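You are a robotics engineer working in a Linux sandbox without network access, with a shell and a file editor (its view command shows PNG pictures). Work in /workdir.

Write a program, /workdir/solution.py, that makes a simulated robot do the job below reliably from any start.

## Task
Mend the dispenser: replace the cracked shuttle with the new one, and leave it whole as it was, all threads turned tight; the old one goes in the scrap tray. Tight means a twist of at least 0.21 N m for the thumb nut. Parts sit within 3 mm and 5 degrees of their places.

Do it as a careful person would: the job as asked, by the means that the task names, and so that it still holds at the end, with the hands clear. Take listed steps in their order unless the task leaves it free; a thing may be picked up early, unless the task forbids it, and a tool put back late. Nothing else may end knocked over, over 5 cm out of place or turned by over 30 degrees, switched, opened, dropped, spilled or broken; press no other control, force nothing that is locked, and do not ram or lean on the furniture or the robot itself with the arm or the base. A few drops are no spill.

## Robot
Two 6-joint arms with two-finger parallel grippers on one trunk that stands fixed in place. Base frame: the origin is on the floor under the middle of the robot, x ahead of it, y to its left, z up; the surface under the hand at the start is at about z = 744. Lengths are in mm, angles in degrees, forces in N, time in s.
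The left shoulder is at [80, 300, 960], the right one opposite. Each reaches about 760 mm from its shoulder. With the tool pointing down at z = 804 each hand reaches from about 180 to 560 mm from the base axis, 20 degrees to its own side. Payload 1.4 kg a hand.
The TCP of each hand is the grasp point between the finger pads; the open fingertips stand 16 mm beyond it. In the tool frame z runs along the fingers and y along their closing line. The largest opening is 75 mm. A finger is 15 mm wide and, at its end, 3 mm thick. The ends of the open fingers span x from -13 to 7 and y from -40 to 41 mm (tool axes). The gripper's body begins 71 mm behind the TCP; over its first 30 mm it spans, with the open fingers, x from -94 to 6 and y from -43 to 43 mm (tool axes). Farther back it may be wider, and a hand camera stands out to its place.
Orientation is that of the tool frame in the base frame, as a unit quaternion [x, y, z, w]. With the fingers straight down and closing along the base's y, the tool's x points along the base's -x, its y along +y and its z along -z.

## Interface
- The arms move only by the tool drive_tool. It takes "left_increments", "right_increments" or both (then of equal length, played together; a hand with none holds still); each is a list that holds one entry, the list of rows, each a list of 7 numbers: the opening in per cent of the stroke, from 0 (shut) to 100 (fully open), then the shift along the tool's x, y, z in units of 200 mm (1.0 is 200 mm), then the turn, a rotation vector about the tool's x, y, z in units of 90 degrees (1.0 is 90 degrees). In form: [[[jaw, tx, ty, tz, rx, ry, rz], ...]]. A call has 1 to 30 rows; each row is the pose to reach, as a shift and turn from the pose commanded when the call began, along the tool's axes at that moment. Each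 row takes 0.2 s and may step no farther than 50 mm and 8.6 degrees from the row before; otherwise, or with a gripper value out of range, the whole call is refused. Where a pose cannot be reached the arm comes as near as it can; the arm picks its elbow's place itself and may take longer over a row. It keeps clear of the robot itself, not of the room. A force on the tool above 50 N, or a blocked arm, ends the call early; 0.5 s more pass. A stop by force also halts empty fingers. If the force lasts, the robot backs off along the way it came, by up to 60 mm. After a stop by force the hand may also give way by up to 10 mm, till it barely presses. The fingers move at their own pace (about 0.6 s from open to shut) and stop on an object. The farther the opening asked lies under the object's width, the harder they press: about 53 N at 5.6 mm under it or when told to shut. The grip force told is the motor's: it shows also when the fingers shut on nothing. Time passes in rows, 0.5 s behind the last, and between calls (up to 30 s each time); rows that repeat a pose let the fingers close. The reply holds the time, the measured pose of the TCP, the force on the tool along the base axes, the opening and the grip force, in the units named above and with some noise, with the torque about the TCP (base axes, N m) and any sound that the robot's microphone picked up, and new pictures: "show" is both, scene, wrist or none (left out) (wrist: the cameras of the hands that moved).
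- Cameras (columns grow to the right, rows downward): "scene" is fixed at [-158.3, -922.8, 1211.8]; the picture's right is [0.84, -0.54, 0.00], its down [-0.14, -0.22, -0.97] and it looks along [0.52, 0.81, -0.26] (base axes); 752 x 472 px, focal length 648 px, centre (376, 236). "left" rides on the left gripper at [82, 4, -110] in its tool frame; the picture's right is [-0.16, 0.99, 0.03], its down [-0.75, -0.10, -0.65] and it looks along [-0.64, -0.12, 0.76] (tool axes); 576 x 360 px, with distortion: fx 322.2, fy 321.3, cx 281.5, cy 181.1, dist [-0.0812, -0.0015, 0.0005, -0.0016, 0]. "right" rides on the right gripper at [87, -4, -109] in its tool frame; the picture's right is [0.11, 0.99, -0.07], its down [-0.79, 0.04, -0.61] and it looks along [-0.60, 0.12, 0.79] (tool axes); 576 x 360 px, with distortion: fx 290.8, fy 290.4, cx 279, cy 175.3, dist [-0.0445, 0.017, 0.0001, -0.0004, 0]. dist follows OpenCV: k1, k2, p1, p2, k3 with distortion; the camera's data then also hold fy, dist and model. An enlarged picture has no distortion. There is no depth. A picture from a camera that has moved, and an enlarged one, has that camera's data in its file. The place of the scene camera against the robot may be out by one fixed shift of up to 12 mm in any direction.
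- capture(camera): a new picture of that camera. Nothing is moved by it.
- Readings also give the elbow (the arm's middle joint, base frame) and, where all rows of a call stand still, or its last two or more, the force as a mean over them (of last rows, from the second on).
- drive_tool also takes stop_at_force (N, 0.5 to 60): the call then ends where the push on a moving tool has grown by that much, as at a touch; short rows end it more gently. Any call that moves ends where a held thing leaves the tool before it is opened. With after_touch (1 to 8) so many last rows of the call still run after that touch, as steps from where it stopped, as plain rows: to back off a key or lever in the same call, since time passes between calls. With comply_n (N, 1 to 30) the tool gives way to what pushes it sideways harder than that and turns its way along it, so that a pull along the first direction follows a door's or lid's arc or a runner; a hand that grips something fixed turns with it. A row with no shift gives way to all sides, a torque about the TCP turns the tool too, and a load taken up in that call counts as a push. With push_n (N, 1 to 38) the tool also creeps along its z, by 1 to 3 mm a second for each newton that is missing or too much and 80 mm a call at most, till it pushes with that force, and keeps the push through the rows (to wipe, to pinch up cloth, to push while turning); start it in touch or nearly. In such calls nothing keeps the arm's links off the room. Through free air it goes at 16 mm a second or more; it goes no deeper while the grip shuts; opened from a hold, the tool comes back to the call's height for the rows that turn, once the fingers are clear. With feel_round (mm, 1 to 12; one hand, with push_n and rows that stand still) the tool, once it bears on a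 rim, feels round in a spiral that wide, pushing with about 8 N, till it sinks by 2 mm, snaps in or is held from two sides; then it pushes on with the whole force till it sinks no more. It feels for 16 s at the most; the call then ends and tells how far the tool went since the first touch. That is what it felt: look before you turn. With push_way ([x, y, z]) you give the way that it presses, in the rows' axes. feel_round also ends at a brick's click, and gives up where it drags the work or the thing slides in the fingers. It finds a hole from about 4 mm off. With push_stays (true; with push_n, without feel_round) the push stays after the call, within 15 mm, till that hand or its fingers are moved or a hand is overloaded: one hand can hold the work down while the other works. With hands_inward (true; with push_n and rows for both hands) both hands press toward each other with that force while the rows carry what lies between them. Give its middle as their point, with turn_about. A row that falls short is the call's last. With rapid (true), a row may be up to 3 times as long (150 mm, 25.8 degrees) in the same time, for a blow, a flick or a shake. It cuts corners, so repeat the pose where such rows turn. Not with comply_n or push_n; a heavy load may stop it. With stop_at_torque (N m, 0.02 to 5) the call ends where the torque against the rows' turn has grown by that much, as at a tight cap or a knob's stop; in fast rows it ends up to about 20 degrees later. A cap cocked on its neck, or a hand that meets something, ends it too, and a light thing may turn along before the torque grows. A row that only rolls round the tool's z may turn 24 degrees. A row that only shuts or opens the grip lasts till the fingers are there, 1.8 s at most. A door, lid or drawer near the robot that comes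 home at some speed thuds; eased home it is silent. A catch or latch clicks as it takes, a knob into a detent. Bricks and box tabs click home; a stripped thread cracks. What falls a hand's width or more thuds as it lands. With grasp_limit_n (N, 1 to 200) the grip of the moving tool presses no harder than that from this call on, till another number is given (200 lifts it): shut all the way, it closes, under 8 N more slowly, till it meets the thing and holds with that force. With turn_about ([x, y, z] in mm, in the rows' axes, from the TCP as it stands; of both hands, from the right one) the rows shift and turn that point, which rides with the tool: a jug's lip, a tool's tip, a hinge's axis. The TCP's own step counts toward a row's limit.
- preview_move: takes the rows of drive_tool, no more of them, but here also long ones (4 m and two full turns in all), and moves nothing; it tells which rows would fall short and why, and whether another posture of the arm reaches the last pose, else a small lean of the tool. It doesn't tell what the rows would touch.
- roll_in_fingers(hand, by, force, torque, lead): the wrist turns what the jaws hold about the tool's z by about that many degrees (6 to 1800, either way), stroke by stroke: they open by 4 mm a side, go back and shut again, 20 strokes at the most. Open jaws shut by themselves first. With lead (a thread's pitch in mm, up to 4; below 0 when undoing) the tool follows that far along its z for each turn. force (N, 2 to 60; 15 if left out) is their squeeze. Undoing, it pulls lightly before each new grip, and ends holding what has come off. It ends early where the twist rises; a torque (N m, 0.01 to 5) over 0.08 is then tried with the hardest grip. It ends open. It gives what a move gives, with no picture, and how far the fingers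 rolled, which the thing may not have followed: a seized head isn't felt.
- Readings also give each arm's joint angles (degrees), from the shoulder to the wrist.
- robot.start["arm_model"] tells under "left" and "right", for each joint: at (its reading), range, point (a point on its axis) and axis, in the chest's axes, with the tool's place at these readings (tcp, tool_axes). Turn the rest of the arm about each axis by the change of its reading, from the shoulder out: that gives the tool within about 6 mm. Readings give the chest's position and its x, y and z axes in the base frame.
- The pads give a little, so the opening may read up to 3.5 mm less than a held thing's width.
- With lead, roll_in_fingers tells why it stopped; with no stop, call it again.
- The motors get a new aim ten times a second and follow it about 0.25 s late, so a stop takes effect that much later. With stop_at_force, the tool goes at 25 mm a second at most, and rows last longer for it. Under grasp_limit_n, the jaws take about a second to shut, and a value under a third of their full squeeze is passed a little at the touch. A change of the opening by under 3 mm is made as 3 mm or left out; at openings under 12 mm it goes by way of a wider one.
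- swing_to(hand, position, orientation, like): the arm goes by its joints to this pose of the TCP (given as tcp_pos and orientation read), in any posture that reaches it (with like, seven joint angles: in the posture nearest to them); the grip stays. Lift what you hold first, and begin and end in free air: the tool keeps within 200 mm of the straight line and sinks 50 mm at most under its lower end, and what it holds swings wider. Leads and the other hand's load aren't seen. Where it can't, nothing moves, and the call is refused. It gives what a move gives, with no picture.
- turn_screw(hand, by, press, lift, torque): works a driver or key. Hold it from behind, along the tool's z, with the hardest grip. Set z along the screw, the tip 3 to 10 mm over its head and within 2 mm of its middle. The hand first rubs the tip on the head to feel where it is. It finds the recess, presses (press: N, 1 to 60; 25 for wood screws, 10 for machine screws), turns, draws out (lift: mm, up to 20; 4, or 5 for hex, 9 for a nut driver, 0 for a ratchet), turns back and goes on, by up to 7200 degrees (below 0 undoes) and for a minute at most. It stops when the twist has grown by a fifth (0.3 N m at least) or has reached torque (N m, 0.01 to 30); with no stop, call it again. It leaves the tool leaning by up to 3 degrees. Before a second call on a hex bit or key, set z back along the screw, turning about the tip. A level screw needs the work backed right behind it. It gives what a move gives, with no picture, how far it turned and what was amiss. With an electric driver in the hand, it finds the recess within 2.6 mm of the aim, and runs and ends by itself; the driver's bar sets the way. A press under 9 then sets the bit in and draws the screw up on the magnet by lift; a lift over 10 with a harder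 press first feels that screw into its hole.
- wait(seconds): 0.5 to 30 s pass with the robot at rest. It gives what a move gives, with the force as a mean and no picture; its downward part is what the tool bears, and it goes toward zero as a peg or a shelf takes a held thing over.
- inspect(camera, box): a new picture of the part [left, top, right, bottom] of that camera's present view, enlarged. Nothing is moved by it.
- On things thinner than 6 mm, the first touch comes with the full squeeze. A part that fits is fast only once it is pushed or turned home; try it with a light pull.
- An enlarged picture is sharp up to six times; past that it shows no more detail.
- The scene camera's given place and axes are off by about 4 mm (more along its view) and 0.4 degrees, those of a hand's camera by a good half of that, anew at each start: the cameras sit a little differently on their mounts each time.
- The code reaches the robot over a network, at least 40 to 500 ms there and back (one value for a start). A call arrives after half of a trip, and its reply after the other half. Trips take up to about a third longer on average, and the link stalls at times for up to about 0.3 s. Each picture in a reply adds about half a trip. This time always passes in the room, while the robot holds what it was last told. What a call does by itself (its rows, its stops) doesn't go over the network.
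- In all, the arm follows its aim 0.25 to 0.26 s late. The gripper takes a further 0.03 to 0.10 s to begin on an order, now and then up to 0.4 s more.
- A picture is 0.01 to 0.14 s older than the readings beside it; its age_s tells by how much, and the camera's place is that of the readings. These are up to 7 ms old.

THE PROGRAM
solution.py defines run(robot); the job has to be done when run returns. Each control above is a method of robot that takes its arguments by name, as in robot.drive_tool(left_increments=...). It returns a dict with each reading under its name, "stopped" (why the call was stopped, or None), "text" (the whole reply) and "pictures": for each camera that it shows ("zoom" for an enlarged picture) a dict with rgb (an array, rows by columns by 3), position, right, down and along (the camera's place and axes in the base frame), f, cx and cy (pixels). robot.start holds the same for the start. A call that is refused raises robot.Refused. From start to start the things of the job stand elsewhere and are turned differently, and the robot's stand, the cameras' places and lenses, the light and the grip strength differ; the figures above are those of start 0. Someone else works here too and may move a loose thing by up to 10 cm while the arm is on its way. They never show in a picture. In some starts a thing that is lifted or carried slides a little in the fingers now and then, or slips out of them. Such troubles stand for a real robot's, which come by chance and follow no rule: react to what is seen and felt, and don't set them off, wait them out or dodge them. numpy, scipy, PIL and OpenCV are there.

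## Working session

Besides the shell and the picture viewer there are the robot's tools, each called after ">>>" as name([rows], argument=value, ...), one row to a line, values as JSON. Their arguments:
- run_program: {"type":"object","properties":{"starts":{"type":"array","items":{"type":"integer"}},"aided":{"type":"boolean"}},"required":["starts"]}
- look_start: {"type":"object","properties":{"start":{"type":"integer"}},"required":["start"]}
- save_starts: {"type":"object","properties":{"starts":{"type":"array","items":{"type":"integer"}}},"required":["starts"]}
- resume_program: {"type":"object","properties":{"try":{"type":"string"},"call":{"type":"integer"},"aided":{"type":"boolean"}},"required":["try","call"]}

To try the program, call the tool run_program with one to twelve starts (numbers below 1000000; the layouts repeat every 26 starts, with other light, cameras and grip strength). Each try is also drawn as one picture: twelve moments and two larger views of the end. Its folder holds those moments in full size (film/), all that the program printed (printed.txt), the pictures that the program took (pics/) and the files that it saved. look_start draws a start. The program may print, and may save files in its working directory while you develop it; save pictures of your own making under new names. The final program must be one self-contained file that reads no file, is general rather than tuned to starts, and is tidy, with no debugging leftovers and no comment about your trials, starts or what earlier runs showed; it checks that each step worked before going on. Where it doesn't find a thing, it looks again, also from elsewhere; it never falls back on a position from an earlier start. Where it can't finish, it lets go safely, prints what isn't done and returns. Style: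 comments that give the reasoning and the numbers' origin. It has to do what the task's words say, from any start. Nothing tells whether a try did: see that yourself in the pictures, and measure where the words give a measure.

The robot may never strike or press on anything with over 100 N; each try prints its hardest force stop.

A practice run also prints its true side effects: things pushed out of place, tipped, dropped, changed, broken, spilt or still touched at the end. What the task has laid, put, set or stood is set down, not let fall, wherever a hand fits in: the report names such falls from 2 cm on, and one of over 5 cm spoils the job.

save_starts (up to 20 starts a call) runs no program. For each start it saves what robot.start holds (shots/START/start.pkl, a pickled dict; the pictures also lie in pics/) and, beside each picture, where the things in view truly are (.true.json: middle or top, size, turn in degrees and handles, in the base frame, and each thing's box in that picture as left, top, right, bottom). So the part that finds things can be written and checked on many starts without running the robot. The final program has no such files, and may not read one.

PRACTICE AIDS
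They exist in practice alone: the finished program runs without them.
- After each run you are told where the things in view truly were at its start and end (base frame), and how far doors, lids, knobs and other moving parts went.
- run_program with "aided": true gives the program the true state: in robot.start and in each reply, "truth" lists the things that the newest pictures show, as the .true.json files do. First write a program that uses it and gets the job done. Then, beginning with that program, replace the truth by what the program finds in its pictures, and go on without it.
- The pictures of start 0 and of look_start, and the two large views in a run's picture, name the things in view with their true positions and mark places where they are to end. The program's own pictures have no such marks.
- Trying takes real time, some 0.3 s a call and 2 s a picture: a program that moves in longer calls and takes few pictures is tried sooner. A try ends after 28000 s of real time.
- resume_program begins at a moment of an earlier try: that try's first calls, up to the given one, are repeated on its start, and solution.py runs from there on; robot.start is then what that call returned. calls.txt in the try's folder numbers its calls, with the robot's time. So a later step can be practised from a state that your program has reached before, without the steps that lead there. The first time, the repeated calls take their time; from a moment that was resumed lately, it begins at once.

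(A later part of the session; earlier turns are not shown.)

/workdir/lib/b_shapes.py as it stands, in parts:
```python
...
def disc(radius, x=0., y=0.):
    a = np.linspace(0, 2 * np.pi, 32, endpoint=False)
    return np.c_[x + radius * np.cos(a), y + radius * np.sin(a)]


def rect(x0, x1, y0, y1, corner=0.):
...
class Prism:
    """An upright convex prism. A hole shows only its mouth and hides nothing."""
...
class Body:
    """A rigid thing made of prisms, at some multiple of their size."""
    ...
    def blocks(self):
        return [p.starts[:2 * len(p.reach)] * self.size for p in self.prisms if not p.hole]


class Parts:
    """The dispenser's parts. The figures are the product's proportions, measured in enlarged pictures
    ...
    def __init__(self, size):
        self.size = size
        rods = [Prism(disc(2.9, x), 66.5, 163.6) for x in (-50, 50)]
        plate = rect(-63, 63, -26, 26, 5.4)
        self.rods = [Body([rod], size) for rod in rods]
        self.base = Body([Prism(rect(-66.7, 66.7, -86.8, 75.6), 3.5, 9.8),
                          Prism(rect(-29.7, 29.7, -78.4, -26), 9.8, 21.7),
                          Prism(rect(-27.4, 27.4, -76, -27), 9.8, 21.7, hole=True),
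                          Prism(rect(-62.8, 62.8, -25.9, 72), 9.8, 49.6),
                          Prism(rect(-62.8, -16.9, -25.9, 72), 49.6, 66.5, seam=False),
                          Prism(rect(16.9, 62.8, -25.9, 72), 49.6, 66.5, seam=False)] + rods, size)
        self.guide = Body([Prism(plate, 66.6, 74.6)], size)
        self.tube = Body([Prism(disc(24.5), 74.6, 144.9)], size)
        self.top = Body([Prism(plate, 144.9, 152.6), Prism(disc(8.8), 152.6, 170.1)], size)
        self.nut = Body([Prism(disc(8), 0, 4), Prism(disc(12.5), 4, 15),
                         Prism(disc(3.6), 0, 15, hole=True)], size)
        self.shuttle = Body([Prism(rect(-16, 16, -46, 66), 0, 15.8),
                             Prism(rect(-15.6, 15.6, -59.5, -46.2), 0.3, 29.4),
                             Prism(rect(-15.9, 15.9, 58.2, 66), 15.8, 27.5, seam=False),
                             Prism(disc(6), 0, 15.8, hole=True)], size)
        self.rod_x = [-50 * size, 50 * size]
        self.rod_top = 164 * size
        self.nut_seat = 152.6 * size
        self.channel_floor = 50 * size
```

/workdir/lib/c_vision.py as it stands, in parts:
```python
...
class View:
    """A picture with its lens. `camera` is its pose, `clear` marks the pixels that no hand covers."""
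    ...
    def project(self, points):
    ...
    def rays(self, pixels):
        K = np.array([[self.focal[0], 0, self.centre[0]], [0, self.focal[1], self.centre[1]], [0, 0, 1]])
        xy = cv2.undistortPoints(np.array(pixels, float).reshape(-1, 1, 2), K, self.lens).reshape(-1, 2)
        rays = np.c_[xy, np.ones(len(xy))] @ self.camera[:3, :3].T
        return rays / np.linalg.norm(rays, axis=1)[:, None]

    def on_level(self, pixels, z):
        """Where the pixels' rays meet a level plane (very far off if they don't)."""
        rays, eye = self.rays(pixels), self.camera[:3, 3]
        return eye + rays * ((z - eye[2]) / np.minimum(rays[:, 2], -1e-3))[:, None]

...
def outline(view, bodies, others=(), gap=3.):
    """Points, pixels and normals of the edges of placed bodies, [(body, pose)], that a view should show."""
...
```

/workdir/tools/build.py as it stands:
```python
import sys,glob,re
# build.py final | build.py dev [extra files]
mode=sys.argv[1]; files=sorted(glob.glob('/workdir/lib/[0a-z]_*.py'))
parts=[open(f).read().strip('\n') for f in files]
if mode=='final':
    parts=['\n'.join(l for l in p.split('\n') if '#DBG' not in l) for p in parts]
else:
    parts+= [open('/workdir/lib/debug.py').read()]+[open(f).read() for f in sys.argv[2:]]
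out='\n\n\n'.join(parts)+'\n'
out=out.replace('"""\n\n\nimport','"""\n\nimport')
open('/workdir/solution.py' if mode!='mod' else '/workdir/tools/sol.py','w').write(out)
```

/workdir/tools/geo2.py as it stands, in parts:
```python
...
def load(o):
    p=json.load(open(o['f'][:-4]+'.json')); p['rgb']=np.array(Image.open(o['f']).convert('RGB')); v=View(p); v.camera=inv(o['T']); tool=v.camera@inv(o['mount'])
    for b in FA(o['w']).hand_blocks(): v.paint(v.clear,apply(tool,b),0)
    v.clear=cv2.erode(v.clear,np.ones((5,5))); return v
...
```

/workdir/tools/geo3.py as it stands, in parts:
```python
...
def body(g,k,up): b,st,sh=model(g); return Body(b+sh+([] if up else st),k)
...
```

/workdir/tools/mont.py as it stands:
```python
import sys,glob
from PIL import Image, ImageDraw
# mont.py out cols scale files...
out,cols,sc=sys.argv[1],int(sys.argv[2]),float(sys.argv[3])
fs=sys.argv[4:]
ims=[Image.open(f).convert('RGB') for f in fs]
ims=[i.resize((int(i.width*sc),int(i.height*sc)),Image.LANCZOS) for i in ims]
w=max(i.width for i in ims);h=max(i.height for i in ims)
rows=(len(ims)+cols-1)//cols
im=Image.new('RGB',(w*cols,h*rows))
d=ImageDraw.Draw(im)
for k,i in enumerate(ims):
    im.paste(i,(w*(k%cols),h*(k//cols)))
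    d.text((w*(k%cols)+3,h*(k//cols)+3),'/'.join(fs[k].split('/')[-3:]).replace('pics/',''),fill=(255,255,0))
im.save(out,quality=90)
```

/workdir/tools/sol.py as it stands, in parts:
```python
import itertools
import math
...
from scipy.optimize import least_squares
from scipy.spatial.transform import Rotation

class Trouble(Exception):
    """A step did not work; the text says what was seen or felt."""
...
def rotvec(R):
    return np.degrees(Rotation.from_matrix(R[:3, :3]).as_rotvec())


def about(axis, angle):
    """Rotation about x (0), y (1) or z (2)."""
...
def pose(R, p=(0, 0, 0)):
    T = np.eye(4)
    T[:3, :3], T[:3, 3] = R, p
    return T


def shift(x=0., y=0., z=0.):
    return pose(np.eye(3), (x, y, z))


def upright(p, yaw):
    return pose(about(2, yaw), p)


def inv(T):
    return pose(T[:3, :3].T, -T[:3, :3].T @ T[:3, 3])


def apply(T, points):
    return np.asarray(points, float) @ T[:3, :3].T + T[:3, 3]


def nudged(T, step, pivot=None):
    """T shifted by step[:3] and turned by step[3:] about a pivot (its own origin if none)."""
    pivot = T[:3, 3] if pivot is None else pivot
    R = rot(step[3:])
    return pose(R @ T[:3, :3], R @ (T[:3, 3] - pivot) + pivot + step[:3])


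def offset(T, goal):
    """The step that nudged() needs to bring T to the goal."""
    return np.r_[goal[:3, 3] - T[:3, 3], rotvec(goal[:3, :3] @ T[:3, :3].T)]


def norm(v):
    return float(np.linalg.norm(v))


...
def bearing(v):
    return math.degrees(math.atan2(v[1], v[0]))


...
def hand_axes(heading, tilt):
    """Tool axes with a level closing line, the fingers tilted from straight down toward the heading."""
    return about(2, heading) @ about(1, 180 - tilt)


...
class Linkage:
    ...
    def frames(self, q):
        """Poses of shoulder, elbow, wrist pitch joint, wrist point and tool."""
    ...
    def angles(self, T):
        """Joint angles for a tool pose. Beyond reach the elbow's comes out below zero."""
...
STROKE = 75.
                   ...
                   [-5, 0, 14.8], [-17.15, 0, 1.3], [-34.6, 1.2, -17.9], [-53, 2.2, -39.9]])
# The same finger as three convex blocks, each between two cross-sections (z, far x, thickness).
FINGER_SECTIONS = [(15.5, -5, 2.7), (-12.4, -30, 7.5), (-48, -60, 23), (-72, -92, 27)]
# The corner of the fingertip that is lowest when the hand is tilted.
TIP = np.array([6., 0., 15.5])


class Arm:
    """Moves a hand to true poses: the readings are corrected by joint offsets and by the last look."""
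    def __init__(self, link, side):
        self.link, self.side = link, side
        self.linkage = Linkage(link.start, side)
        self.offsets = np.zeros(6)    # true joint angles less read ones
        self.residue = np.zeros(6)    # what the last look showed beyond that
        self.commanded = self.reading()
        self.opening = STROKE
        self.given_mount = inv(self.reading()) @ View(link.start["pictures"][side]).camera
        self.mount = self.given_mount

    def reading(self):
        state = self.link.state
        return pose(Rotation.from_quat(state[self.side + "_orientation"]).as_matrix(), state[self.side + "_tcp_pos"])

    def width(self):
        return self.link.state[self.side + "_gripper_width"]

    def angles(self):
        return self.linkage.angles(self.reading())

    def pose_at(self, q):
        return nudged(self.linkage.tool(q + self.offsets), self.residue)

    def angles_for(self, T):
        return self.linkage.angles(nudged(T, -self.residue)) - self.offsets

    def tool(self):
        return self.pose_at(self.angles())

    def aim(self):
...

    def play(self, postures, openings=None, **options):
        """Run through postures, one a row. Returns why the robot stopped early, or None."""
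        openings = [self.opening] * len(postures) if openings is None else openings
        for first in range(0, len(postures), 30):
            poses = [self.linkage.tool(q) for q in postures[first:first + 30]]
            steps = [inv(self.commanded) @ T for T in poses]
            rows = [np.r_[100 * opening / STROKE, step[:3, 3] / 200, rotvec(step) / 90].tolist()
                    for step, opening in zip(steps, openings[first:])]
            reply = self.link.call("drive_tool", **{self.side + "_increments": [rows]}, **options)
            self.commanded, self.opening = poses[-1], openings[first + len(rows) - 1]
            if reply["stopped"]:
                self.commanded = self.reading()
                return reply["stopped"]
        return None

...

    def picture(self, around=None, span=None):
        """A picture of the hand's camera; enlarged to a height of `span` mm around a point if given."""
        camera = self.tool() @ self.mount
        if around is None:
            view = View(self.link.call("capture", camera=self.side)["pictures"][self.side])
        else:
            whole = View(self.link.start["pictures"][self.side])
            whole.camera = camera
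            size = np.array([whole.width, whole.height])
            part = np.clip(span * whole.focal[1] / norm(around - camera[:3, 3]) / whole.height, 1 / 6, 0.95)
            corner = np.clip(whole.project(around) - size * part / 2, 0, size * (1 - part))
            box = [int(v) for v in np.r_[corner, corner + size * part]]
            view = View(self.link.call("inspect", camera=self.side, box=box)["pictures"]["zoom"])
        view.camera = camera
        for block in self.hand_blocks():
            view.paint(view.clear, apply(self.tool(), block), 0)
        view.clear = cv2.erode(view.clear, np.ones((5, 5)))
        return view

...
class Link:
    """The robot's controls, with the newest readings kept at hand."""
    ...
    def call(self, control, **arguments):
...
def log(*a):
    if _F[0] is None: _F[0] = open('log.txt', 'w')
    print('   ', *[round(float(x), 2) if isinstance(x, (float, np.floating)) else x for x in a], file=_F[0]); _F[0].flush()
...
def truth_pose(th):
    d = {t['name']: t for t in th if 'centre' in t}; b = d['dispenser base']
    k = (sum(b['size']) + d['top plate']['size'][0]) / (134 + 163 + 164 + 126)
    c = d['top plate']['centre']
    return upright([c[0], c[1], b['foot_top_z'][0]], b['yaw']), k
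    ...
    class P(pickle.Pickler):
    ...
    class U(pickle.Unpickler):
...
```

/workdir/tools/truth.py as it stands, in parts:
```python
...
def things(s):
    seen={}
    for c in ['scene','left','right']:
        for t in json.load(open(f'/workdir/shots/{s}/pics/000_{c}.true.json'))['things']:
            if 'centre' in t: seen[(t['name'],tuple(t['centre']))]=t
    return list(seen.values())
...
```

```bash
cd /workdir && mkdir -p old && cp -r lib old/lib_ctx2 && python3 - <<'E'
import re
p='lib/b_shapes.py'; s=open(p).read()
s=s.replace('''        return [p.starts[:2 * len(p.reach)] * self.size for p in self.prisms if not p.hole]
''','''        """The corners of each solid prism."""
        return [p.starts[:2 * len(p.reach)] * self.size for p in self.prisms if not p.hole]

    def dots(self):
        """Points on the edges, about 12 mm apart."""
        points = np.vstack([self.starts + t * self.spans for t in np.linspace(0, 1, 9)])
        return points[np.unique(np.round(points / 12), axis=0, return_index=True)[1]]
''')
s=s.replace('''        self.rods = [Body([rod], size) for rod in rods]
''','')
s=s.replace('''        self.guide = Body([Prism(plate, 66.6, 74.6)], size)
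        self.tube = Body([Prism(disc(24.5), 74.6, 144.9)], size)
''','''        self.hopper = Body([Prism(plate, 66.6, 74.6), Prism(disc(24.5), 74.6, 144.9)], size)
''')
i=s.index('        self.rod_x = ')
s=s[:i]+'''

# Landmarks in the same frames and at the same size.
ROD_X, ROD_TOP, NUT_SEAT, GUIDE_SEAT = 50., 164., 152.6, 66.6
CHANNEL_FLOOR, MOUTH = 50., -26.
NOSE, STOP_HEIGHT = 66., 27.5
NUT_WIDTH, SHUTTLE_WIDTH, PLATE_WIDTH = 25., 32., 52.
TRAY_RIM, TRAY_FLOOR = 30., 4.


def tray_body(half_width, half_length):
    """Four walls around the given lines, with 2 mm to spare in height."""
    w, n = half_width, half_length
    walls = [rect(x - 2, x + 2, -n, n) for x in (-w, w)] + [rect(-w, w, y - 2, y + 2) for y in (-n, n)]
    return Body([Prism(wall, 0, TRAY_RIM + 2) for wall in walls])


class Thing:
    """A body, and where it is believed to be: on a carrier (a thing or a hand), on the table, or unknown."""

    def __init__(self, name, carrier=None, local=None, colour=None):
        self.name, self.carrier, self.local, self.colour = name, carrier, local, colour
        self.body = None

    def known(self):
        return self.local is not None and (not isinstance(self.carrier, Thing) or self.carrier.known())

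    def where(self):
        return self.local if self.carrier is None else self.carrier.where() @ self.local

    def put(self, T, carrier=None):
        self.carrier, self.local = carrier, T if carrier is None else inv(carrier.where()) @ T

    def placed(self):
        return self.body, self.where()
'''
open(p,'w').write(s)

p='lib/d_arm.py'; s=open(p).read()
s=s.replace('''# The same finger as three convex blocks, each between two cross-sections (z, far x, thickness).
FINGER_SECTIONS = [(15.5, -5, 2.7), (-12.4, -30, 7.5), (-48, -60, 23), (-72, -92, 27)]
# The corner of the fingertip that is lowest when the hand is tilted.
TIP = np.array([6., 0., 15.5])
''','''# The same finger as convex blocks, each between two cross-sections (z, far x, thickness).
FINGER_SECTIONS = [(15.5, -5, 2.7), (-12.4, -30, 7.5), (-40, -54, 20), (-54, -97, 25), (-72, -97, 27)]
# A finger as balls (x, y from the pad, z, radius); likewise the gripper's body, its motor and the camera's stalk.
FINGER_BALLS = np.array([(x, r, z, r) for z, r, xs in [
    (14, 1.5, (4.5, -3.5)), (8, 2, (4, -9)), (1, 2.5, (3.5, -5, -14.5)), (-12, 3.7, (2, -12, -26)),
    (-26, 6.5, (-1, -18, -35)), (-42, 10, (-4, -25, -46)), (-60, 12, (-6, -30, -52, -72))] for x in xs]
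    + [(-91, 18, -58, 7)])
BODY_BALLS = np.array([(x, y, -86, 16) for x in (-9, -44, -79) for y in (-40, -13, 13, 40)]
                      + [(-44, 0, -125, 30), (-44, 0, -160, 32)] + [(x, 0, -128, 12) for x in (10, 35, 60)], float)
# The corner of the fingertip that is lowest when the hand is tilted.
TIP = np.array([6., 0., 15.5])
# Degrees that a joint yields for each N mm, from its lag against the torque reading (80 and 10 N m/rad).
SOFTNESS = np.degrees(1 / np.array([80e3, 80e3, 80e3, 10e3, 10e3, 10e3]))
# Friction holds a joint up to half a degree off its command. A tremor of twice that frees it.
TREMOR = np.array([0.9, 1., -1.4, 1., 1., 1.])
UP = np.array([0., 0., 1.])


def hand_at(point, heading, tilt):
    """The tool pose that has the fingertip's lowest corner at a point."""
    R = hand_axes(heading, tilt)
    return pose(R, np.asarray(point, float) - R @ TIP)
''')
s=s.replace('''        self.commanded = self.reading()
        self.opening = STROKE
''','''        self.trim = np.zeros(6)       # what is added to the joints' command against sag
        self.commanded = self.reading()
        self.opening = STROKE
        self.way_out = None           # the pose from which the hand went in among things
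''')
s=s.replace('''    def tool(self):
        return self.pose_at(self.angles())
''','''    def where(self):
        """The true pose of the tool."""
        return self.pose_at(self.angles())

    def correct(self, true_pose):
        self.residue = offset(self.linkage.tool(self.angles() + self.offsets), true_pose)
''').replace('self.tool()','self.where()')
i=s.index('    def play('); j=s.index('    def picture(')
s=s[:i]+'''    def balls(self, q, opening):
        """Middles and radii of balls that cover the arm in a posture, the fingers' first."""
        shoulder, elbow, wrist, hub, tool = self.linkage.frames(q + self.offsets)
        finger = FINGER_BALLS + [0, opening / 2, 0, 0]
        hand = np.vstack([finger, finger * [1, -1, 1, 1], BODY_BALLS, np.r_[apply(self.mount, [0, 0, -12]), 23]])
        steps = np.linspace(0.2, 1, 6)[:, None]
        links = np.vstack([a[:3, 3] + steps * (b - a)[:3, 3] for a, b in ((shoulder, elbow), (elbow, wrist))]
                          + [apply(hub, [[0, 0, 0], [-62, 0, 0]])])
        return np.vstack([apply(tool, hand[:, :3]), links]) + self.residue[:3], np.r_[hand[:, 3], [34] * len(links)]

    def play(self, postures, openings=None, **options):
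        """Run through postures, one a row. Returns whether a stop that was asked for ended them."""
        openings = [self.opening] * len(postures) if openings is None else openings
        for first in range(0, len(postures), 30):
            poses = [self.linkage.tool(q) for q in postures[first:first + 30]]
            steps = [inv(self.commanded) @ T for T in poses]
            rows = [np.r_[100 * opening / STROKE, step[:3, 3] / 200, rotvec(step) / 90].tolist()
                    for step, opening in zip(steps, openings[first:])]
            reply = self.link.call("drive_tool", **{self.side + "_increments": [rows]}, **(options or {"rapid": True}))
            self.commanded, self.opening = poses[-1], openings[first + len(rows) - 1]
            if reply["stopped"] or "short by" in reply["text"]:
                self.relax()
                if options:
                    return True
                raise Trouble(f"the {self.side} arm stopped: {reply['stopped'] or 'it fell short'}")
        return False

    def relax(self):
        """Command the pose that is read. The arm stops pressing, and its command is known exactly again."""
        self.commanded = self.reading()
        with contextlib.suppress(Trouble):
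            self.link.call("swing_to", hand=self.side, position=self.commanded[:3, 3].tolist(),
                           orientation=Rotation.from_matrix(self.commanded[:3, :3]).as_quat().tolist(),
                           like=list(self.link.state[self.side + "_joint angles"]))

    def pressing(self, T, force):
        """The command under which the soft joints come to rest at T while the tool presses with a force.

        Merely commanding a pose beyond would press sideways too, since the wrist yields much more one way.
        """
        q = self.angles_for(T)
        if self.linkage.slack(q) < -3:
            raise Trouble(f"the {self.side} arm can't reach {T[:3, 3].round()}")
        if not np.any(force):
            return q + self.trim
        rates = np.array([(self.linkage.tool(q + 0.01 * e) - self.linkage.tool(q))[:3, 3] for e in np.eye(6)])
        return q + self.trim + SOFTNESS * (rates @ force) / math.radians(0.01)

    def line(self, q, step):
        """Postures along the tool's straight line from the present command, one for each row."""
        way = offset(self.commanded, self.linkage.tool(q))
        count = max(1, math.ceil(max(norm(way[:3]) / step, norm(way[3:]) / 10)))
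        return [self.linkage.angles(nudged(self.commanded, way * k / count)) for k in range(1, count + 1)]

    def move(self, goal, step=15., force=0 * UP):
        self.play(self.line(self.pressing(goal, force), step))

    def glide(self, goal, step=8., force=0 * UP, tremor=0.9):
        """Move with a tremor that fades at the end. Returns the shift that is still missing."""
        postures = self.line(self.pressing(goal, force), step)
        sizes = tremor * np.r_[np.ones(len(postures)), 0.85, 0.7, 0.55, 0.4, 0]
        postures += postures[-1:] * 5
        self.play([q + TREMOR * size * (-1) ** (len(sizes) - k) for k, (q, size) in enumerate(zip(postures, sizes))])
        log('  glide miss', offset(self.where(), goal))  #DBG
        return (goal - self.where())[:3, 3]

    def settle(self, goal, tolerance=1.5):
        """Glide to a pose in free air, and trim the command until the readings show it reached."""
        for _ in range(4):
            if norm(self.glide(goal, 10.)) < tolerance:
                return
            self.trim = np.clip(self.trim + 0.8 * (self.angles_for(goal) - self.angles()), -1.5, 1.5)
        if norm((goal - self.where())[:3, 3]) > 3 * tolerance:
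            raise Trouble(f"the {self.side} hand does not get to its aim")

    def grip(self, opening):
        self.opening = opening
        self.play([self.linkage.angles(self.commanded)])

    def holds(self, width):
        """Whether the fingers are shut on something this wide. The pads give by up to 3.5 mm."""
        return self.opening == 0 and width - 6 < self.width() < width + 2.5

    def twist(self, point):
        """Torque on the tool about the upright through a point (N m, anticlockwise from above)."""
        force, torque = (self.link.state[self.side + key] for key in ("_ft_force", "_ft_torque"))
        return torque[2] + np.cross(self.where()[:3, 3] - point, force)[2] / 1000

'''+s[j:]
open(p,'w').write(s)
p='lib/a_geometry.py'; s=open(p).read()
s=s.replace('import itertools','import contextlib\nimport itertools')
open(p,'w').write(s)
E
cat > lib/e_room.py <<'E'
# ---------------------------------------------------------------------------
# Keeping clear of things
# ---------------------------------------------------------------------------

# The stand that carries both arms.
STAND = Body([Prism(rect(-150, 150, -380, 380), 0, 890)])


class Room:
    """What an arm has to keep clear of: things, the table, tall unknown things (posts) and the other arm."""

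    def __init__(self, arm, other, things, table, posts):
        self.arm, self.table, self.posts = arm, table, posts
        self.other = other.balls(other.angles(), other.width())
        self.load = np.vstack([np.zeros((0, 3))] + [apply(t.local, t.body.dots()) for t in things if t.carrier is arm])
        placed = [t.placed() for t in things if t.carrier is not arm] + [(STAND, np.eye(4))]
        blocks = [(inv(T), block) for body, T in placed for block in body.blocks()]
        self.into = np.array([T for T, _ in blocks])
        low, high = (np.array([end(block, 0) for _, block in blocks]) for end in (np.min, np.max))
        # A round block is a line with a radius, any other is a box.
        self.radius = np.array([(len(block) == 64) * np.ptp(block[:, 0]) / 2 for _, block in blocks])[:, None]
        self.middle, self.half = (high + low) / 2, (high - low) / 2 - self.radius * [1, 1, 0]

    def gaps(self, points):
        """Each point's distance from the nearest block."""
        local = points @ self.into[:, :3, :3].transpose(0, 2, 1) + (self.into[:, :3, 3] - self.middle)[:, None]
        out = np.abs(local) - self.half[:, None]
        flat = np.linalg.norm(np.maximum(out[..., :2], 0), axis=2) + np.minimum(out[..., :2].max(2), 0) - self.radius
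        inside = np.minimum(np.maximum(flat, out[..., 2]), 0)
        return (np.hypot(np.maximum(flat, 0), np.maximum(out[..., 2], 0)) + inside).min(0)

    def clearance(self, q, opening, working=False):
        """The smallest gap around the arm and its load. At work, fingers and load may come close to things."""
        points, radii = self.arm.balls(q, opening)
        if len(self.load):
            points = np.vstack([apply(self.arm.pose_at(q), self.load), points])
            radii = np.r_[np.zeros(len(self.load)), radii]
        gaps, heights = self.gaps(points) - radii, points[:, 2] - radii - self.table
        if working:
            near = len(self.load) + 2 * len(FINGER_BALLS)
            gaps[:near] *= 2
            heights[:near] += 50
        least = min(gaps.min(), heights.min(), (cdist(points, self.other[0]) - radii[:, None] - self.other[1]).min())
        return least

    def merit(self, poses, opening):
        """How well the arm can work at all these poses: 1 or more with ease, 0 or less not at all."""
        postures = [self.arm.angles_for(T) for T in poses]
        slack = min(self.arm.linkage.slack(q) for q in postures) / 10
        if slack <= 0:
            return slack
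        return min(slack, min(self.clearance(q, opening, True) for q in postures) / 20, 1.5)

    def path(self, goal, opening):
        """Postures, one a row, by which the joints get from their present command to the goal's."""
        linkage = self.arm.linkage
        ends = [linkage.angles(self.arm.commanded), self.arm.pressing(goal, 0 * UP)]

        def between(stops, step, turn):
            postures = []
            for a, b in zip(stops, stops[1:]):
                poses = [linkage.tool(a + (b - a) * t) for t in np.linspace(0, 1, 5)]
                ways = np.array([offset(S, T) for S, T in zip(poses, poses[1:])]) / np.repeat([step, turn], 3)
                count = max(1, math.ceil(4 * np.linalg.norm(ways.reshape(-1, 3), axis=1).max()))
                postures += [a + (b - a) * k / count for k in range(1, count + 1)]
            return postures

        def detour(q, up, back):
            T = linkage.tool(q)
            aside = linkage.angles(shift(*(up * UP - back * about(2, q[0])[:, 0])) @ T)
            return np.clip(aside, linkage.limits[:, 0] + [8, 8, 25, 8, 8, 8], linkage.limits[:, 1] - 8)

        def routes():
            yield ends
            sizes = itertools.product((0, 40, 90, 160), (0, 40, 90, 160), (15, 70))
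            for first, second, back in sorted(sizes, key=sum):
                yield [ends[0], detour(ends[0], first, back), detour(ends[1], second, back), ends[1]]
            dice = np.random.default_rng(0)
            for _ in range(120):
                vias = [detour(q + dice.normal(0, [8, 4, 4, 15, 15, 15]), *dice.uniform(0, [160, 80])) for q in ends]
                yield [ends[0]] + vias + [ends[1]]

        # The joints trail their command by up to some 15 mm on the way, hence 25 mm where that can be had.
        wanted = min([25] + [self.clearance(q, opening) - 2 for q in ends])
        best, best_gap = None, min(wanted, 6) - 1
        for stops in routes():
            gap = wanted
            for q in between(stops, 15., 6.):
                gap = min(gap, self.clearance(q, opening))
                if gap <= best_gap:
                    break
            if gap > best_gap:
                best, best_gap = stops, gap
            if gap >= wanted:
                break
        if best is None:
            raise Trouble(f"the {self.arm.side} arm has no free way")
        log('path', len(best), best_gap, wanted)  #DBG
        return between(best, 30., 12.)
E
sed -i 's/^from scipy.spatial.transform/from scipy.spatial.distance import cdist\nfrom scipy.spatial.transform/' lib/a_geometry.py
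python3 tools/build.py mod && cat > tools/lay.py <<'E'
import sys,pickle,glob,json; sys.path.insert(0,'/workdir/tools')
import sol; from sol import *
import truth
sol.log=lambda *a:None
class FakeRobot:
    def __init__(s,n): s.start=pickle.load(open(f'/workdir/shots/{n}/start.pkl','rb'))
def leaflets(n):
    d={}
    for m in [int(x.split('/')[-1]) for x in glob.glob('/workdir/shots/*')]:
        if m%26==n%26:
            for t in truth.things(m):
                if 'leaflet' in t['name']: d[t['name']]=t
    for f in glob.glob(f'/workdir/runs/*_start{n%26}/rec.pkl'):
        for x in pickle.load(open(f,'rb')):
            try:
                for t in x[2].get('truth',[]):
                    if 'leaflet' in t['name'] and 'centre' in t: d[t['name']]=t
            except Exception: pass
    return d
E
cat > /tmp/t1.py <<'E'
import sys; sys.path.insert(0,'/workdir/tools')
from lay import *
for n in range(26):
    th=truth.things(n); O,k=truth_pose(th); P=Parts(k); link=Link(FakeRobot(n)); L,R=Arm(link,'left'),Arm(link,'right'); lf=leaflets(n)
    def mk(b,T): t=Thing('x',None,T); t.body=b; return t
    LF=[mk(Body([Prism(rect(-t['size'][0]/2,t['size'][0]/2,-t['size'][1]/2,t['size'][1]/2),0,277)]),upright([*t['centre'][:2],O[2,3]],t['yaw'])) for t in lf.values()]
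    T=[mk(b,O) for b in (P.base,P.hopper,P.top)]
    def leaf(A,Ts):
        if not LF: return 999
        r=Room(A,A,LF,0,None); r.into,r.radius,r.middle,r.half=r.into[:-1],r.radius[:-1],r.middle[:-1],r.half[:-1]
        return min((r.gaps(p)-rr).min() for p,rr in [A.balls(A.angles_for(X),50) for X in Ts])
    res=[]
    for H,U in((L,R),(R,L)):
        for e in(-1,1):
            for tilt in(55,61):
                hp=[O@hand_at([e*(43*k+b),0,66.6*k+1+u],90+90*e,tilt) for b,u in((0,0),(0,16),(40,20))]
                up=[O@hand_at([0,-(52+d)*k,50*k+8],90,t) for d,t in((24,45),(24,37),(105,45),(115,37))]
                r=Room(H,U,T,O[2,3],None); r.other=U.balls(U.angles_for(up[1]),32); m1=r.merit(hp,52)
                r=Room(U,H,T,O[2,3],None); r.other=H.balls(H.angles_for(hp[1]),52); m2=r.merit(up,32)
                res.append((round(min(m1,m2),2),H.side[0],e,tilt,'slack',round(min(H.slack(x) for x in hp)),round(min(U.slack(x) for x in up)),'leaf',round(leaf(H,hp)),round(leaf(U,up))))
    res.sort(reverse=True); nl=[]
    for x in(-50,50):
        c=apply(O,[x*k,0,156*k]); az=bearing(c-L.linkage.root); r=[]
        for t in(25,35,42): r.append(5*sum(L.slack(shift(z=15)@hand_at(c,az+h,t))>6 for h in range(-85,86,5))-5)
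        nl+=[r,round(leaf(L,[hand_at(c,az+h,35) for h in range(-85,86,5) if L.slack(shift(z=15)@hand_at(c,az+h,35))>6]))]
    print(n,round(bearing(O[:3,0])),''.join(x[0] for x in lf),*res[0],'|',*[r for r in res if r[1]!=res[0][1]][0][:1],'|',*nl)
E
python3 /tmp/t1.py
```

```text
0 -48 s -0.09 l -1 61 slack 38 14 leaf 188 214 | -10.66 | [np.int64(170), np.int64(170), np.int64(170)] 132 [np.int64(100), np.int64(130), np.int64(140)] 98
1 -97 d 0.13 r 1 61 slack 27 22 leaf 162 236 | -1.35 | [np.int64(170), np.int64(160), np.int64(160)] 114 [np.int64(150), np.int64(160), np.int64(160)] 115
2 -127 sdk 0.16 r 1 61 slack 34 34 leaf 115 146 | -8.81 | [np.int64(100), np.int64(130), np.int64(140)] 52 [np.int64(150), np.int64(150), np.int64(150)] 69
3 -73  -0.0 l -1 61 slack 27 8 leaf 999 999 | -5.26 | [np.int64(170), np.int64(160), np.int64(160)] 999 [np.int64(110), np.int64(130), np.int64(140)] 999
4 -77 ds -0.62 r 1 61 slack 12 25 leaf 73 242 | -0.95 | [np.int64(170), np.int64(170), np.int64(170)] 153 [np.int64(170), np.int64(170), np.int64(160)] 111
5 -143 sd 0.16 r 1 61 slack 24 43 leaf 193 158 | -13.86 | [np.int64(160), np.int64(160), np.int64(160)] 61 [np.int64(170), np.int64(170), np.int64(170)] 119
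6 -64 d 0.1 l -1 61 slack 37 28 leaf 113 149 | -6.93 | [np.int64(160), np.int64(160), np.int64(160)] 63 [np.int64(-5), np.int64(90), np.int64(110)] 54
7 -91 k -0.14 r 1 61 slack 17 29 leaf 187 406 | -0.14 | [np.int64(140), np.int64(150), np.int64(150)] 374 [np.int64(90), np.int64(120), np.int64(130)] 301
8 -63 ksd -0.12 l -1 61 slack 29 25 leaf 148 163 | -4.43 | [np.int64(170), np.int64(170), np.int64(170)] 104 [np.int64(170), np.int64(160), np.int64(160)] 53
9 -4 d -1.63 l -1 61 slack 6 -16 leaf 254 157 | -5.05 | [np.int64(170), np.int64(170), np.int64(170)] 188 [np.int64(170), np.int64(160), np.int64(160)] 101
10 -113 s 0.0 r 1 61 slack 40 23 leaf 222 226 | -4.42 | [np.int64(130), np.int64(140), np.int64(150)] 111 [np.int64(120), np.int64(140), np.int64(150)] 150
11 -110 kd -0.13 r 1 61 slack 29 17 leaf 128 195 | -6.6 | [np.int64(140), np.int64(150), np.int64(150)] 89 [np.int64(150), np.int64(150), np.int64(150)] 95
12 -101 kd -0.34 r 1 61 slack 25 -3 leaf 133 214 | -8.05 | [np.int64(170), np.int64(170), np.int64(170)] 83 [np.int64(170), np.int64(170), np.int64(170)] 110
13 -35 sd -0.03 l -1 61 slack 21 38 leaf 196 253 | -3.42 | [np.int64(170), np.int64(170), np.int64(170)] 87 [np.int64(70), np.int64(120), np.int64(130)] 93
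14 -174 kd -0.05 r 1 61 slack 11 0 leaf 229 157 | -16.36 | [np.int64(170), np.int64(160), np.int64(160)] 81 [np.int64(170), np.int64(170), np.int64(170)] 159
15 -54 sd -0.28 l -1 61 slack 17 40 leaf 118 233 | -3.0 | [np.int64(170), np.int64(170), np.int64(170)] 50 [np.int64(170), np.int64(170), np.int64(170)] 54
16 -61 sd -0.02 l -1 61 slack 30 13 leaf 150 191 | -8.19 | [np.int64(170), np.int64(170), np.int64(170)] 100 [np.int64(110), np.int64(140), np.int64(140)] 83
17 -106 sd -2.08 r 1 61 slack 47 14 leaf 181 136 | -2.62 | [np.int64(170), np.int64(170), np.int64(170)] -31 [np.int64(160), np.int64(160), np.int64(160)] 44
18 -165  0.16 r 1 61 slack 12 19 leaf 999 999 | -15.99 | [np.int64(100), np.int64(130), np.int64(140)] 999 [np.int64(170), np.int64(170), np.int64(170)] 999
19 -85 s 0.1 r 1 61 slack 8 36 leaf 127 204 | 0.1 | [np.int64(150), np.int64(150), np.int64(150)] 91 [np.int64(90), np.int64(130), np.int64(140)] 92
20 -93 sdk 0.06 r 1 61 slack 21 32 leaf 66 173 | 0.06 | [np.int64(140), np.int64(150), np.int64(150)] 69 [np.int64(90), np.int64(130), np.int64(140)] 73
21 -62  -0.1 l -1 61 slack 28 13 leaf 999 999 | -6.93 | [np.int64(170), np.int64(170), np.int64(170)] 999 [np.int64(150), np.int64(150), np.int64(150)] 999
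22 -101 k 0.06 r 1 61 slack 29 23 leaf 247 417 | -2.58 | [np.int64(150), np.int64(150), np.int64(150)] 352 [np.int64(140), np.int64(150), np.int64(150)] 290
23 -90 skd 0.09 r 1 61 slack 18 11 leaf 117 219 | -4.71 | [np.int64(170), np.int64(170), np.int64(170)] 109 [np.int64(170), np.int64(170), np.int64(170)] 94
24 -136 dk 0.06 r 1 61 slack 39 36 leaf 168 264 | -9.35 | [np.int64(100), np.int64(130), np.int64(140)] 151 [np.int64(160), np.int64(160), np.int64(160)] 132
25 -112 ksd 0.02 r 1 61 slack 35 16 leaf 154 208 | -4.96 | [np.int64(160), np.int64(160), np.int64(160)] 91 [np.int64(160), np.int64(160), np.int64(160)] 104
```

```bash
cd /workdir && cat > /tmp/t2.py <<'E'
import sys; sys.path.insert(0,'/workdir/tools')
from lay import *
np.set_printoptions(precision=0)
for n in range(26):
    th=truth.things(n); O,k=truth_pose(th); P=Parts(k); link=Link(FakeRobot(n)); L,R=Arm(link,'left'),Arm(link,'right')
    if n==0: print(L.linkage.limits.T, L.linkage.lengths, L.linkage.hand)
    def mk(b,T): t=Thing('x',None,T); t.body=b; return t
    T=[mk(b,O) for b in (P.base,P.hopper,P.top)]; yaw=bearing(O[:3,0])
    H,U,e=(L,R,-1) if yaw>-89 else (R,L,1)
    h=O@hand_at([e*43*k,0,66.6*k+17],90+90*e,61); r=Room(H,U,T,O[2,3],None); hb=H.balls(H.angles_for(h),52)
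    out=[]
    for d,t in((24,45),(24,37),(105,45),(105,37)):
        q=U.angles_for(O@hand_at([0,-(52+d)*k,50*k+8],90,t)); b=U.balls(q,32); D=cdist(b[0],hb[0])-b[1][:,None]-hb[1]; g=r.gaps(b[0])-b[1]
        out.append(f"s{U.linkage.slack(q):.0f} a{D.min():.0f}{tuple(int(i) for i in np.unravel_index(D.argmin(),D.shape))} g{g.min():.0f}({g.argmin()})")
    g=r.gaps(hb[0])-hb[1]
    if n in (0,3,4,9,12,14,15,17,23): print(n,round(yaw),O[:2,3],f'H g{g.min():.0f}({g.argmin()})',*out,q)
print(len(FINGER_BALLS),len(BODY_BALLS))
E
python3 /tmp/t2.py; python3 tools/mont.py /tmp/m.jpg 2 1 shots/17/pics/000_scene.png shots/13/pics/000_scene.png shots/2/pics/000_scene.png shots/1/pics/000_scene.png
```

```text
[[-148.  -88.    0.  -74.  -88. -118.]
 [ 148.  118.  161.  102.   88.  118.]] [263.9918748749665, 252.24565407554599, 73.99611575272948] [ 44.   0. 166.]
0 -48 [524. 210.] H g0(36) s23 a28(20, 40) g35(20) s14 a15(53, 41) g19(20) s38 a95(20, 41) g78(60) s33 a81(20, 41) g76(60) [51. 41. 77. 25.  5.  7.]
3 -73 [537. 182.] H g2(12) s18 a25(20, 40) g35(20) s8 a12(53, 41) g21(20) s31 a89(20, 41) g69(59) s26 a75(20, 41) g70(60) [58. 50. 63. 37. 23. 35.]
4 -77 [471. 188.] H g0(15) s22 a28(20, 40) g35(20) s16 a15(53, 41) g19(20) s32 a95(20, 41) g-15(59) s28 a81(20, 41) g-9(59) [67. 47. 67. 42. 29. 48.]
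9 -4 [462. 260.] H g2(33) s11 a24(20, 40) g36(20) s-16 a15(53, 41) g26(20) s26 a86(20, 41) g70(60) s20 a72(20, 41) g67(60) [ 41.  54.  51.  46. -25. -39.]
12 -101 [410. 290.] H g2(33) s10 a21(41, 19) g16(59) s18 a7(50, 20) g23(59) s-3 a80(41, 20) g-40(59) s4 a66(41, 20) g-41(59) [ 13. -22. 157.  10.  14.  20.]
14 -174 [458. 234.] H g1(15) s15 a27(41, 19) g35(20) s21 a14(50, 20) g20(20) s0 a92(41, 20) g72(60) s6 a78(41, 20) g75(60) [ 23.  42.  74.  77.  35. 112.]
15 -54 [409. 119.] H g1(12) s45 a21(20, 40) g36(0) s41 a8(53, 41) g23(19) s40 a81(20, 41) g-3(59) s49 a67(20, 41) g2(59) [ 59.  20. 113.  13.  14.  19.]
17 -106 [440.  76.] H g-1(15) s30 a31(41, 19) g34(41) s38 a18(50, 20) g18(41) s14 a100(41, 20) g-38(59) s21 a86(41, 20) g-31(59) [-46.  -2. 140.   8. -18. -25.]
23 -90 [475. 229.] H g2(33) s26 a20(41, 19) g35(0) s35 a7(50, 20) g24(19) s11 a79(41, 20) g4(59) s19 a65(41, 20) g11(59) [-20.  -5. 142.   7. -12. -16.]
21 17
```

View /tmp/m.jpg

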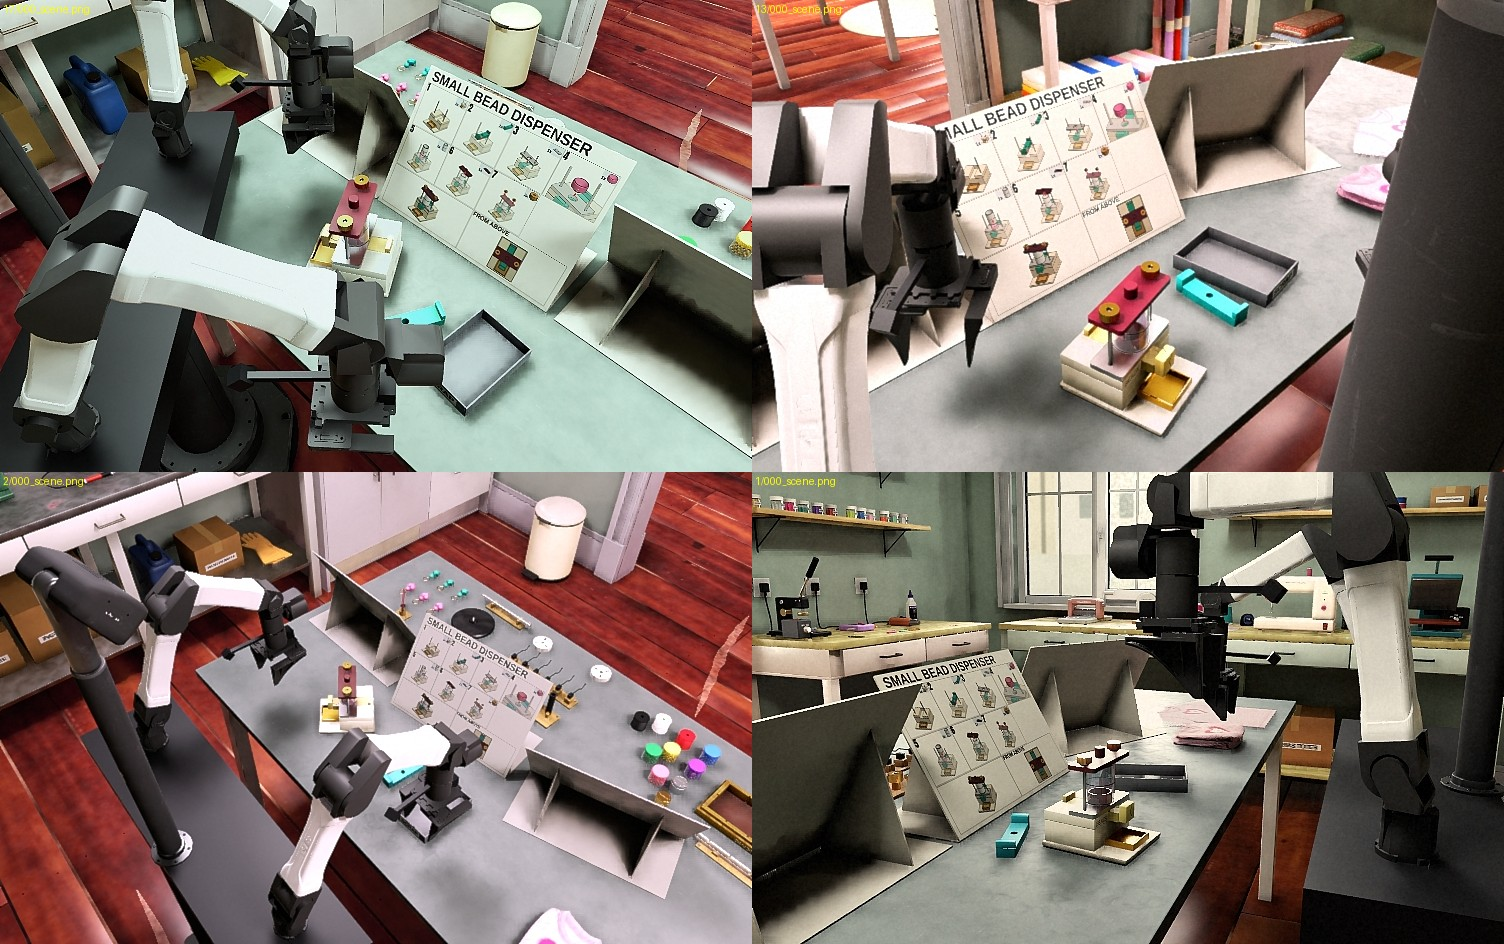

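```bash
cd /workdir && cat > /tmp/t3.py <<'E'
import sys; sys.path.insert(0,'/workdir/tools')
from lay import *
V={n:View(FakeRobot(n).start['pictures']['scene']) for n in (17,1,2,13)}
pts=[(17,237,112),(17,141,465),(1,604,246),(1,553,455),(2,330,465)]
A=[];b=[]
for n,u,v in pts:
    r=V[n].rays([[u,v]])[0]; e=V[n].camera[:3,3]; nn=np.array([r[2],-r[0]]); nn/=norm(nn); A.append(nn); b.append(nn@e[[0,2]])
x=np.linalg.lstsq(np.array(A),np.array(b),rcond=None)[0]; print(x,np.array(A)@x-b, V[17].on_level([[237,112]],x[1]), V[1].on_level([[604,246]],x[1]))
r=V[17].rays([[233,134]])[0]; e=V[17].camera[:3,3]; print('bottom',e+r*(x[0]-e[0])/r[0])
ims=[]
for n in (17,1,15,6):
    link=Link(FakeRobot(n)); v=View(link.start['pictures']['scene']); im=(255*(v.rgb/255.)**.55).astype(np.uint8)
    for s in('left','right'):
        a=Arm(link,s); p,r=a.balls(a.angles(),75); d=apply(inv(v.camera),p)[:,2]
        for px,rr,dd in zip(v.project(p),r,d):
            if dd>30: cv2.circle(im,tuple(int(c*8) for c in px),int(8*rr*v.focal[0]/dd),(0,255,0),1,cv2.LINE_AA,3)
    B=Body([Prism(rect(-x[0],x[0],-380,380),x[1]-30,x[1]),Prism(disc(70),0,x[1]-30)])
    for u,w in outline(v,[(B,np.eye(4))])[1]: im[int(w),int(u)]=(255,255,0)
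    ims.append(im)
cv2.imwrite('/tmp/m.jpg',np.vstack([np.hstack(ims[:2]),np.hstack(ims[2:])])[...,::-1],[1,92])
E
python3 /tmp/t3.py
```

```text
[144.94 781.73] [  1.59  -5.61   1.3   25.39 -23.28] [[146.66 556.79 781.73]] [[ 146.25 -798.15  781.73]]
bottom [144.94 483.7  767.75]
```

View /tmp/m.jpg

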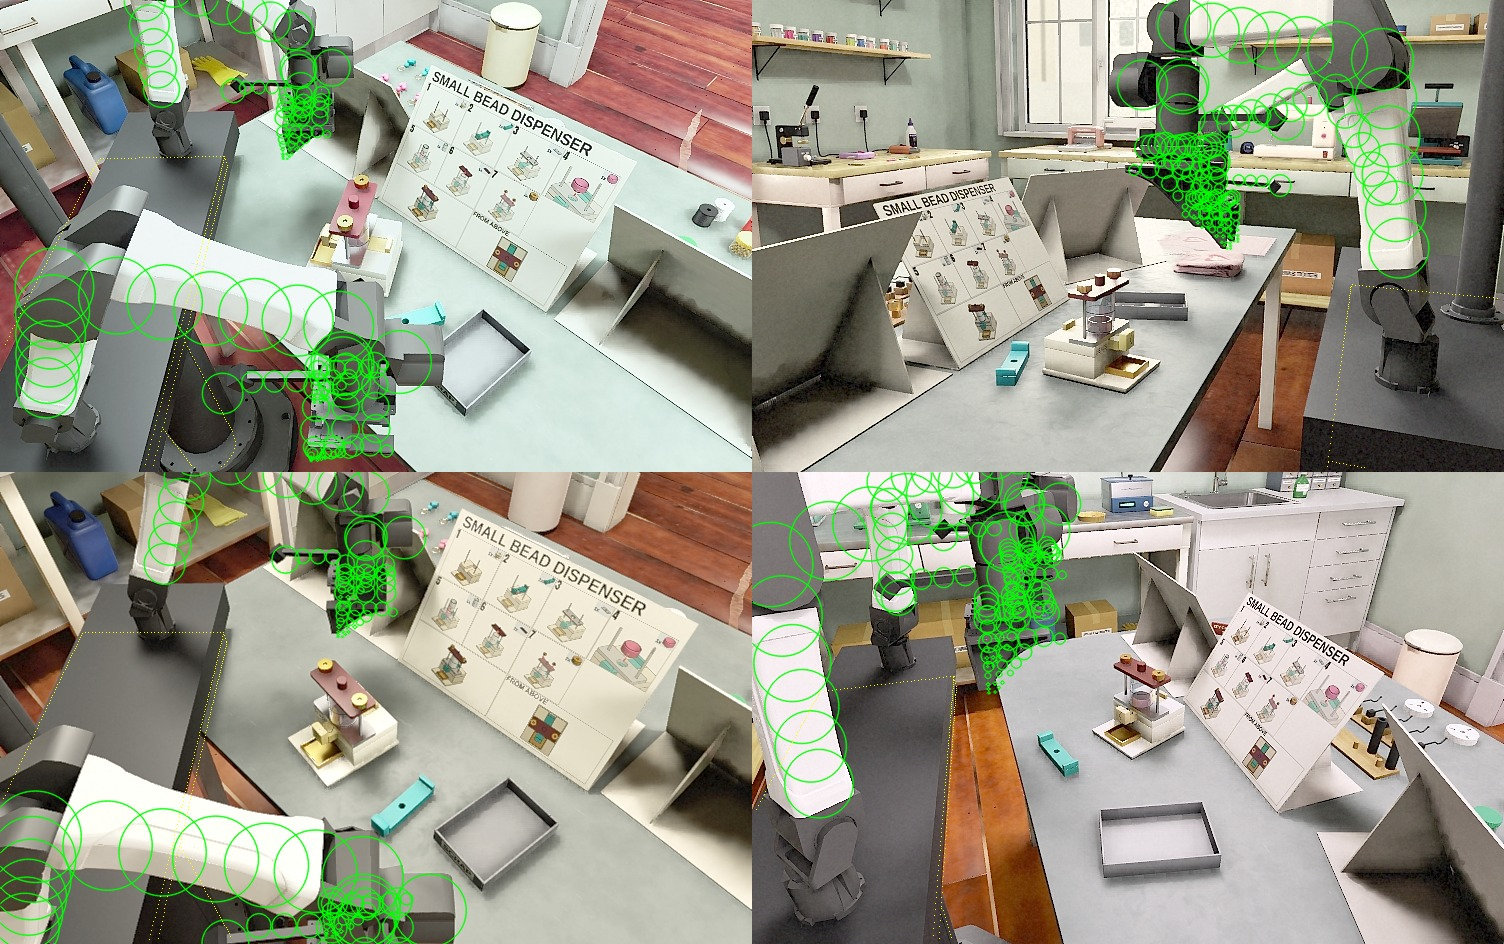

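```bash
cd /workdir && cat > /tmp/t3.py <<'E'
import sys; sys.path.insert(0,'/workdir/tools')
from lay import *
V={n:View(FakeRobot(n).start['pictures']['scene']) for n in (17,1,2,15,6,0,21,12)}
def tri(o):
    A=0;b=0
    for n,u,v in o:
        r=V[n].rays([[u,v]])[0]; M=np.eye(3)-np.outer(r,r); A=A+M; b=b+M@V[n].camera[:3,3]
    return np.linalg.solve(A,b)
c=tri([(17,237,112),(15,222,113),(6,952-752,635-472)]); print(c)
for n,u,v in [(17,141,465),(1,604,246),(1,553,430),(2,330,465)]: print(V[n].on_level([[u,v]],c[2]))
ims=[]
for n in (17,0,21,15):
    v=V[n]; im=(255*(v.rgb/255.)**.5).astype(np.uint8)
    B=Body([Prism(rect(-100,c[0],-c[1],c[1]),c[2]-100,c[2])])
    for u,w in outline(v,[(B,np.eye(4))],gap=5)[1]: im[int(w),int(u):int(u)+2]=(255,255,0)
    ims.append(cv2.resize(im,None,fx=.8,fy=.8,interpolation=cv2.INTER_AREA))
cv2.imwrite('/tmp/m.jpg',np.vstack([np.hstack(ims[:2]),np.hstack(ims[2:])])[...,::-1],[1,92])
E
python3 /tmp/t3.py
```

```text
[159.34 440.35 859.49]
[[ 171.87 -338.22  859.49]]
[[ 141.84 -426.88  859.49]]
[[165.86 467.34 859.49]]
[[ 105.34 -387.    859.49]]
```

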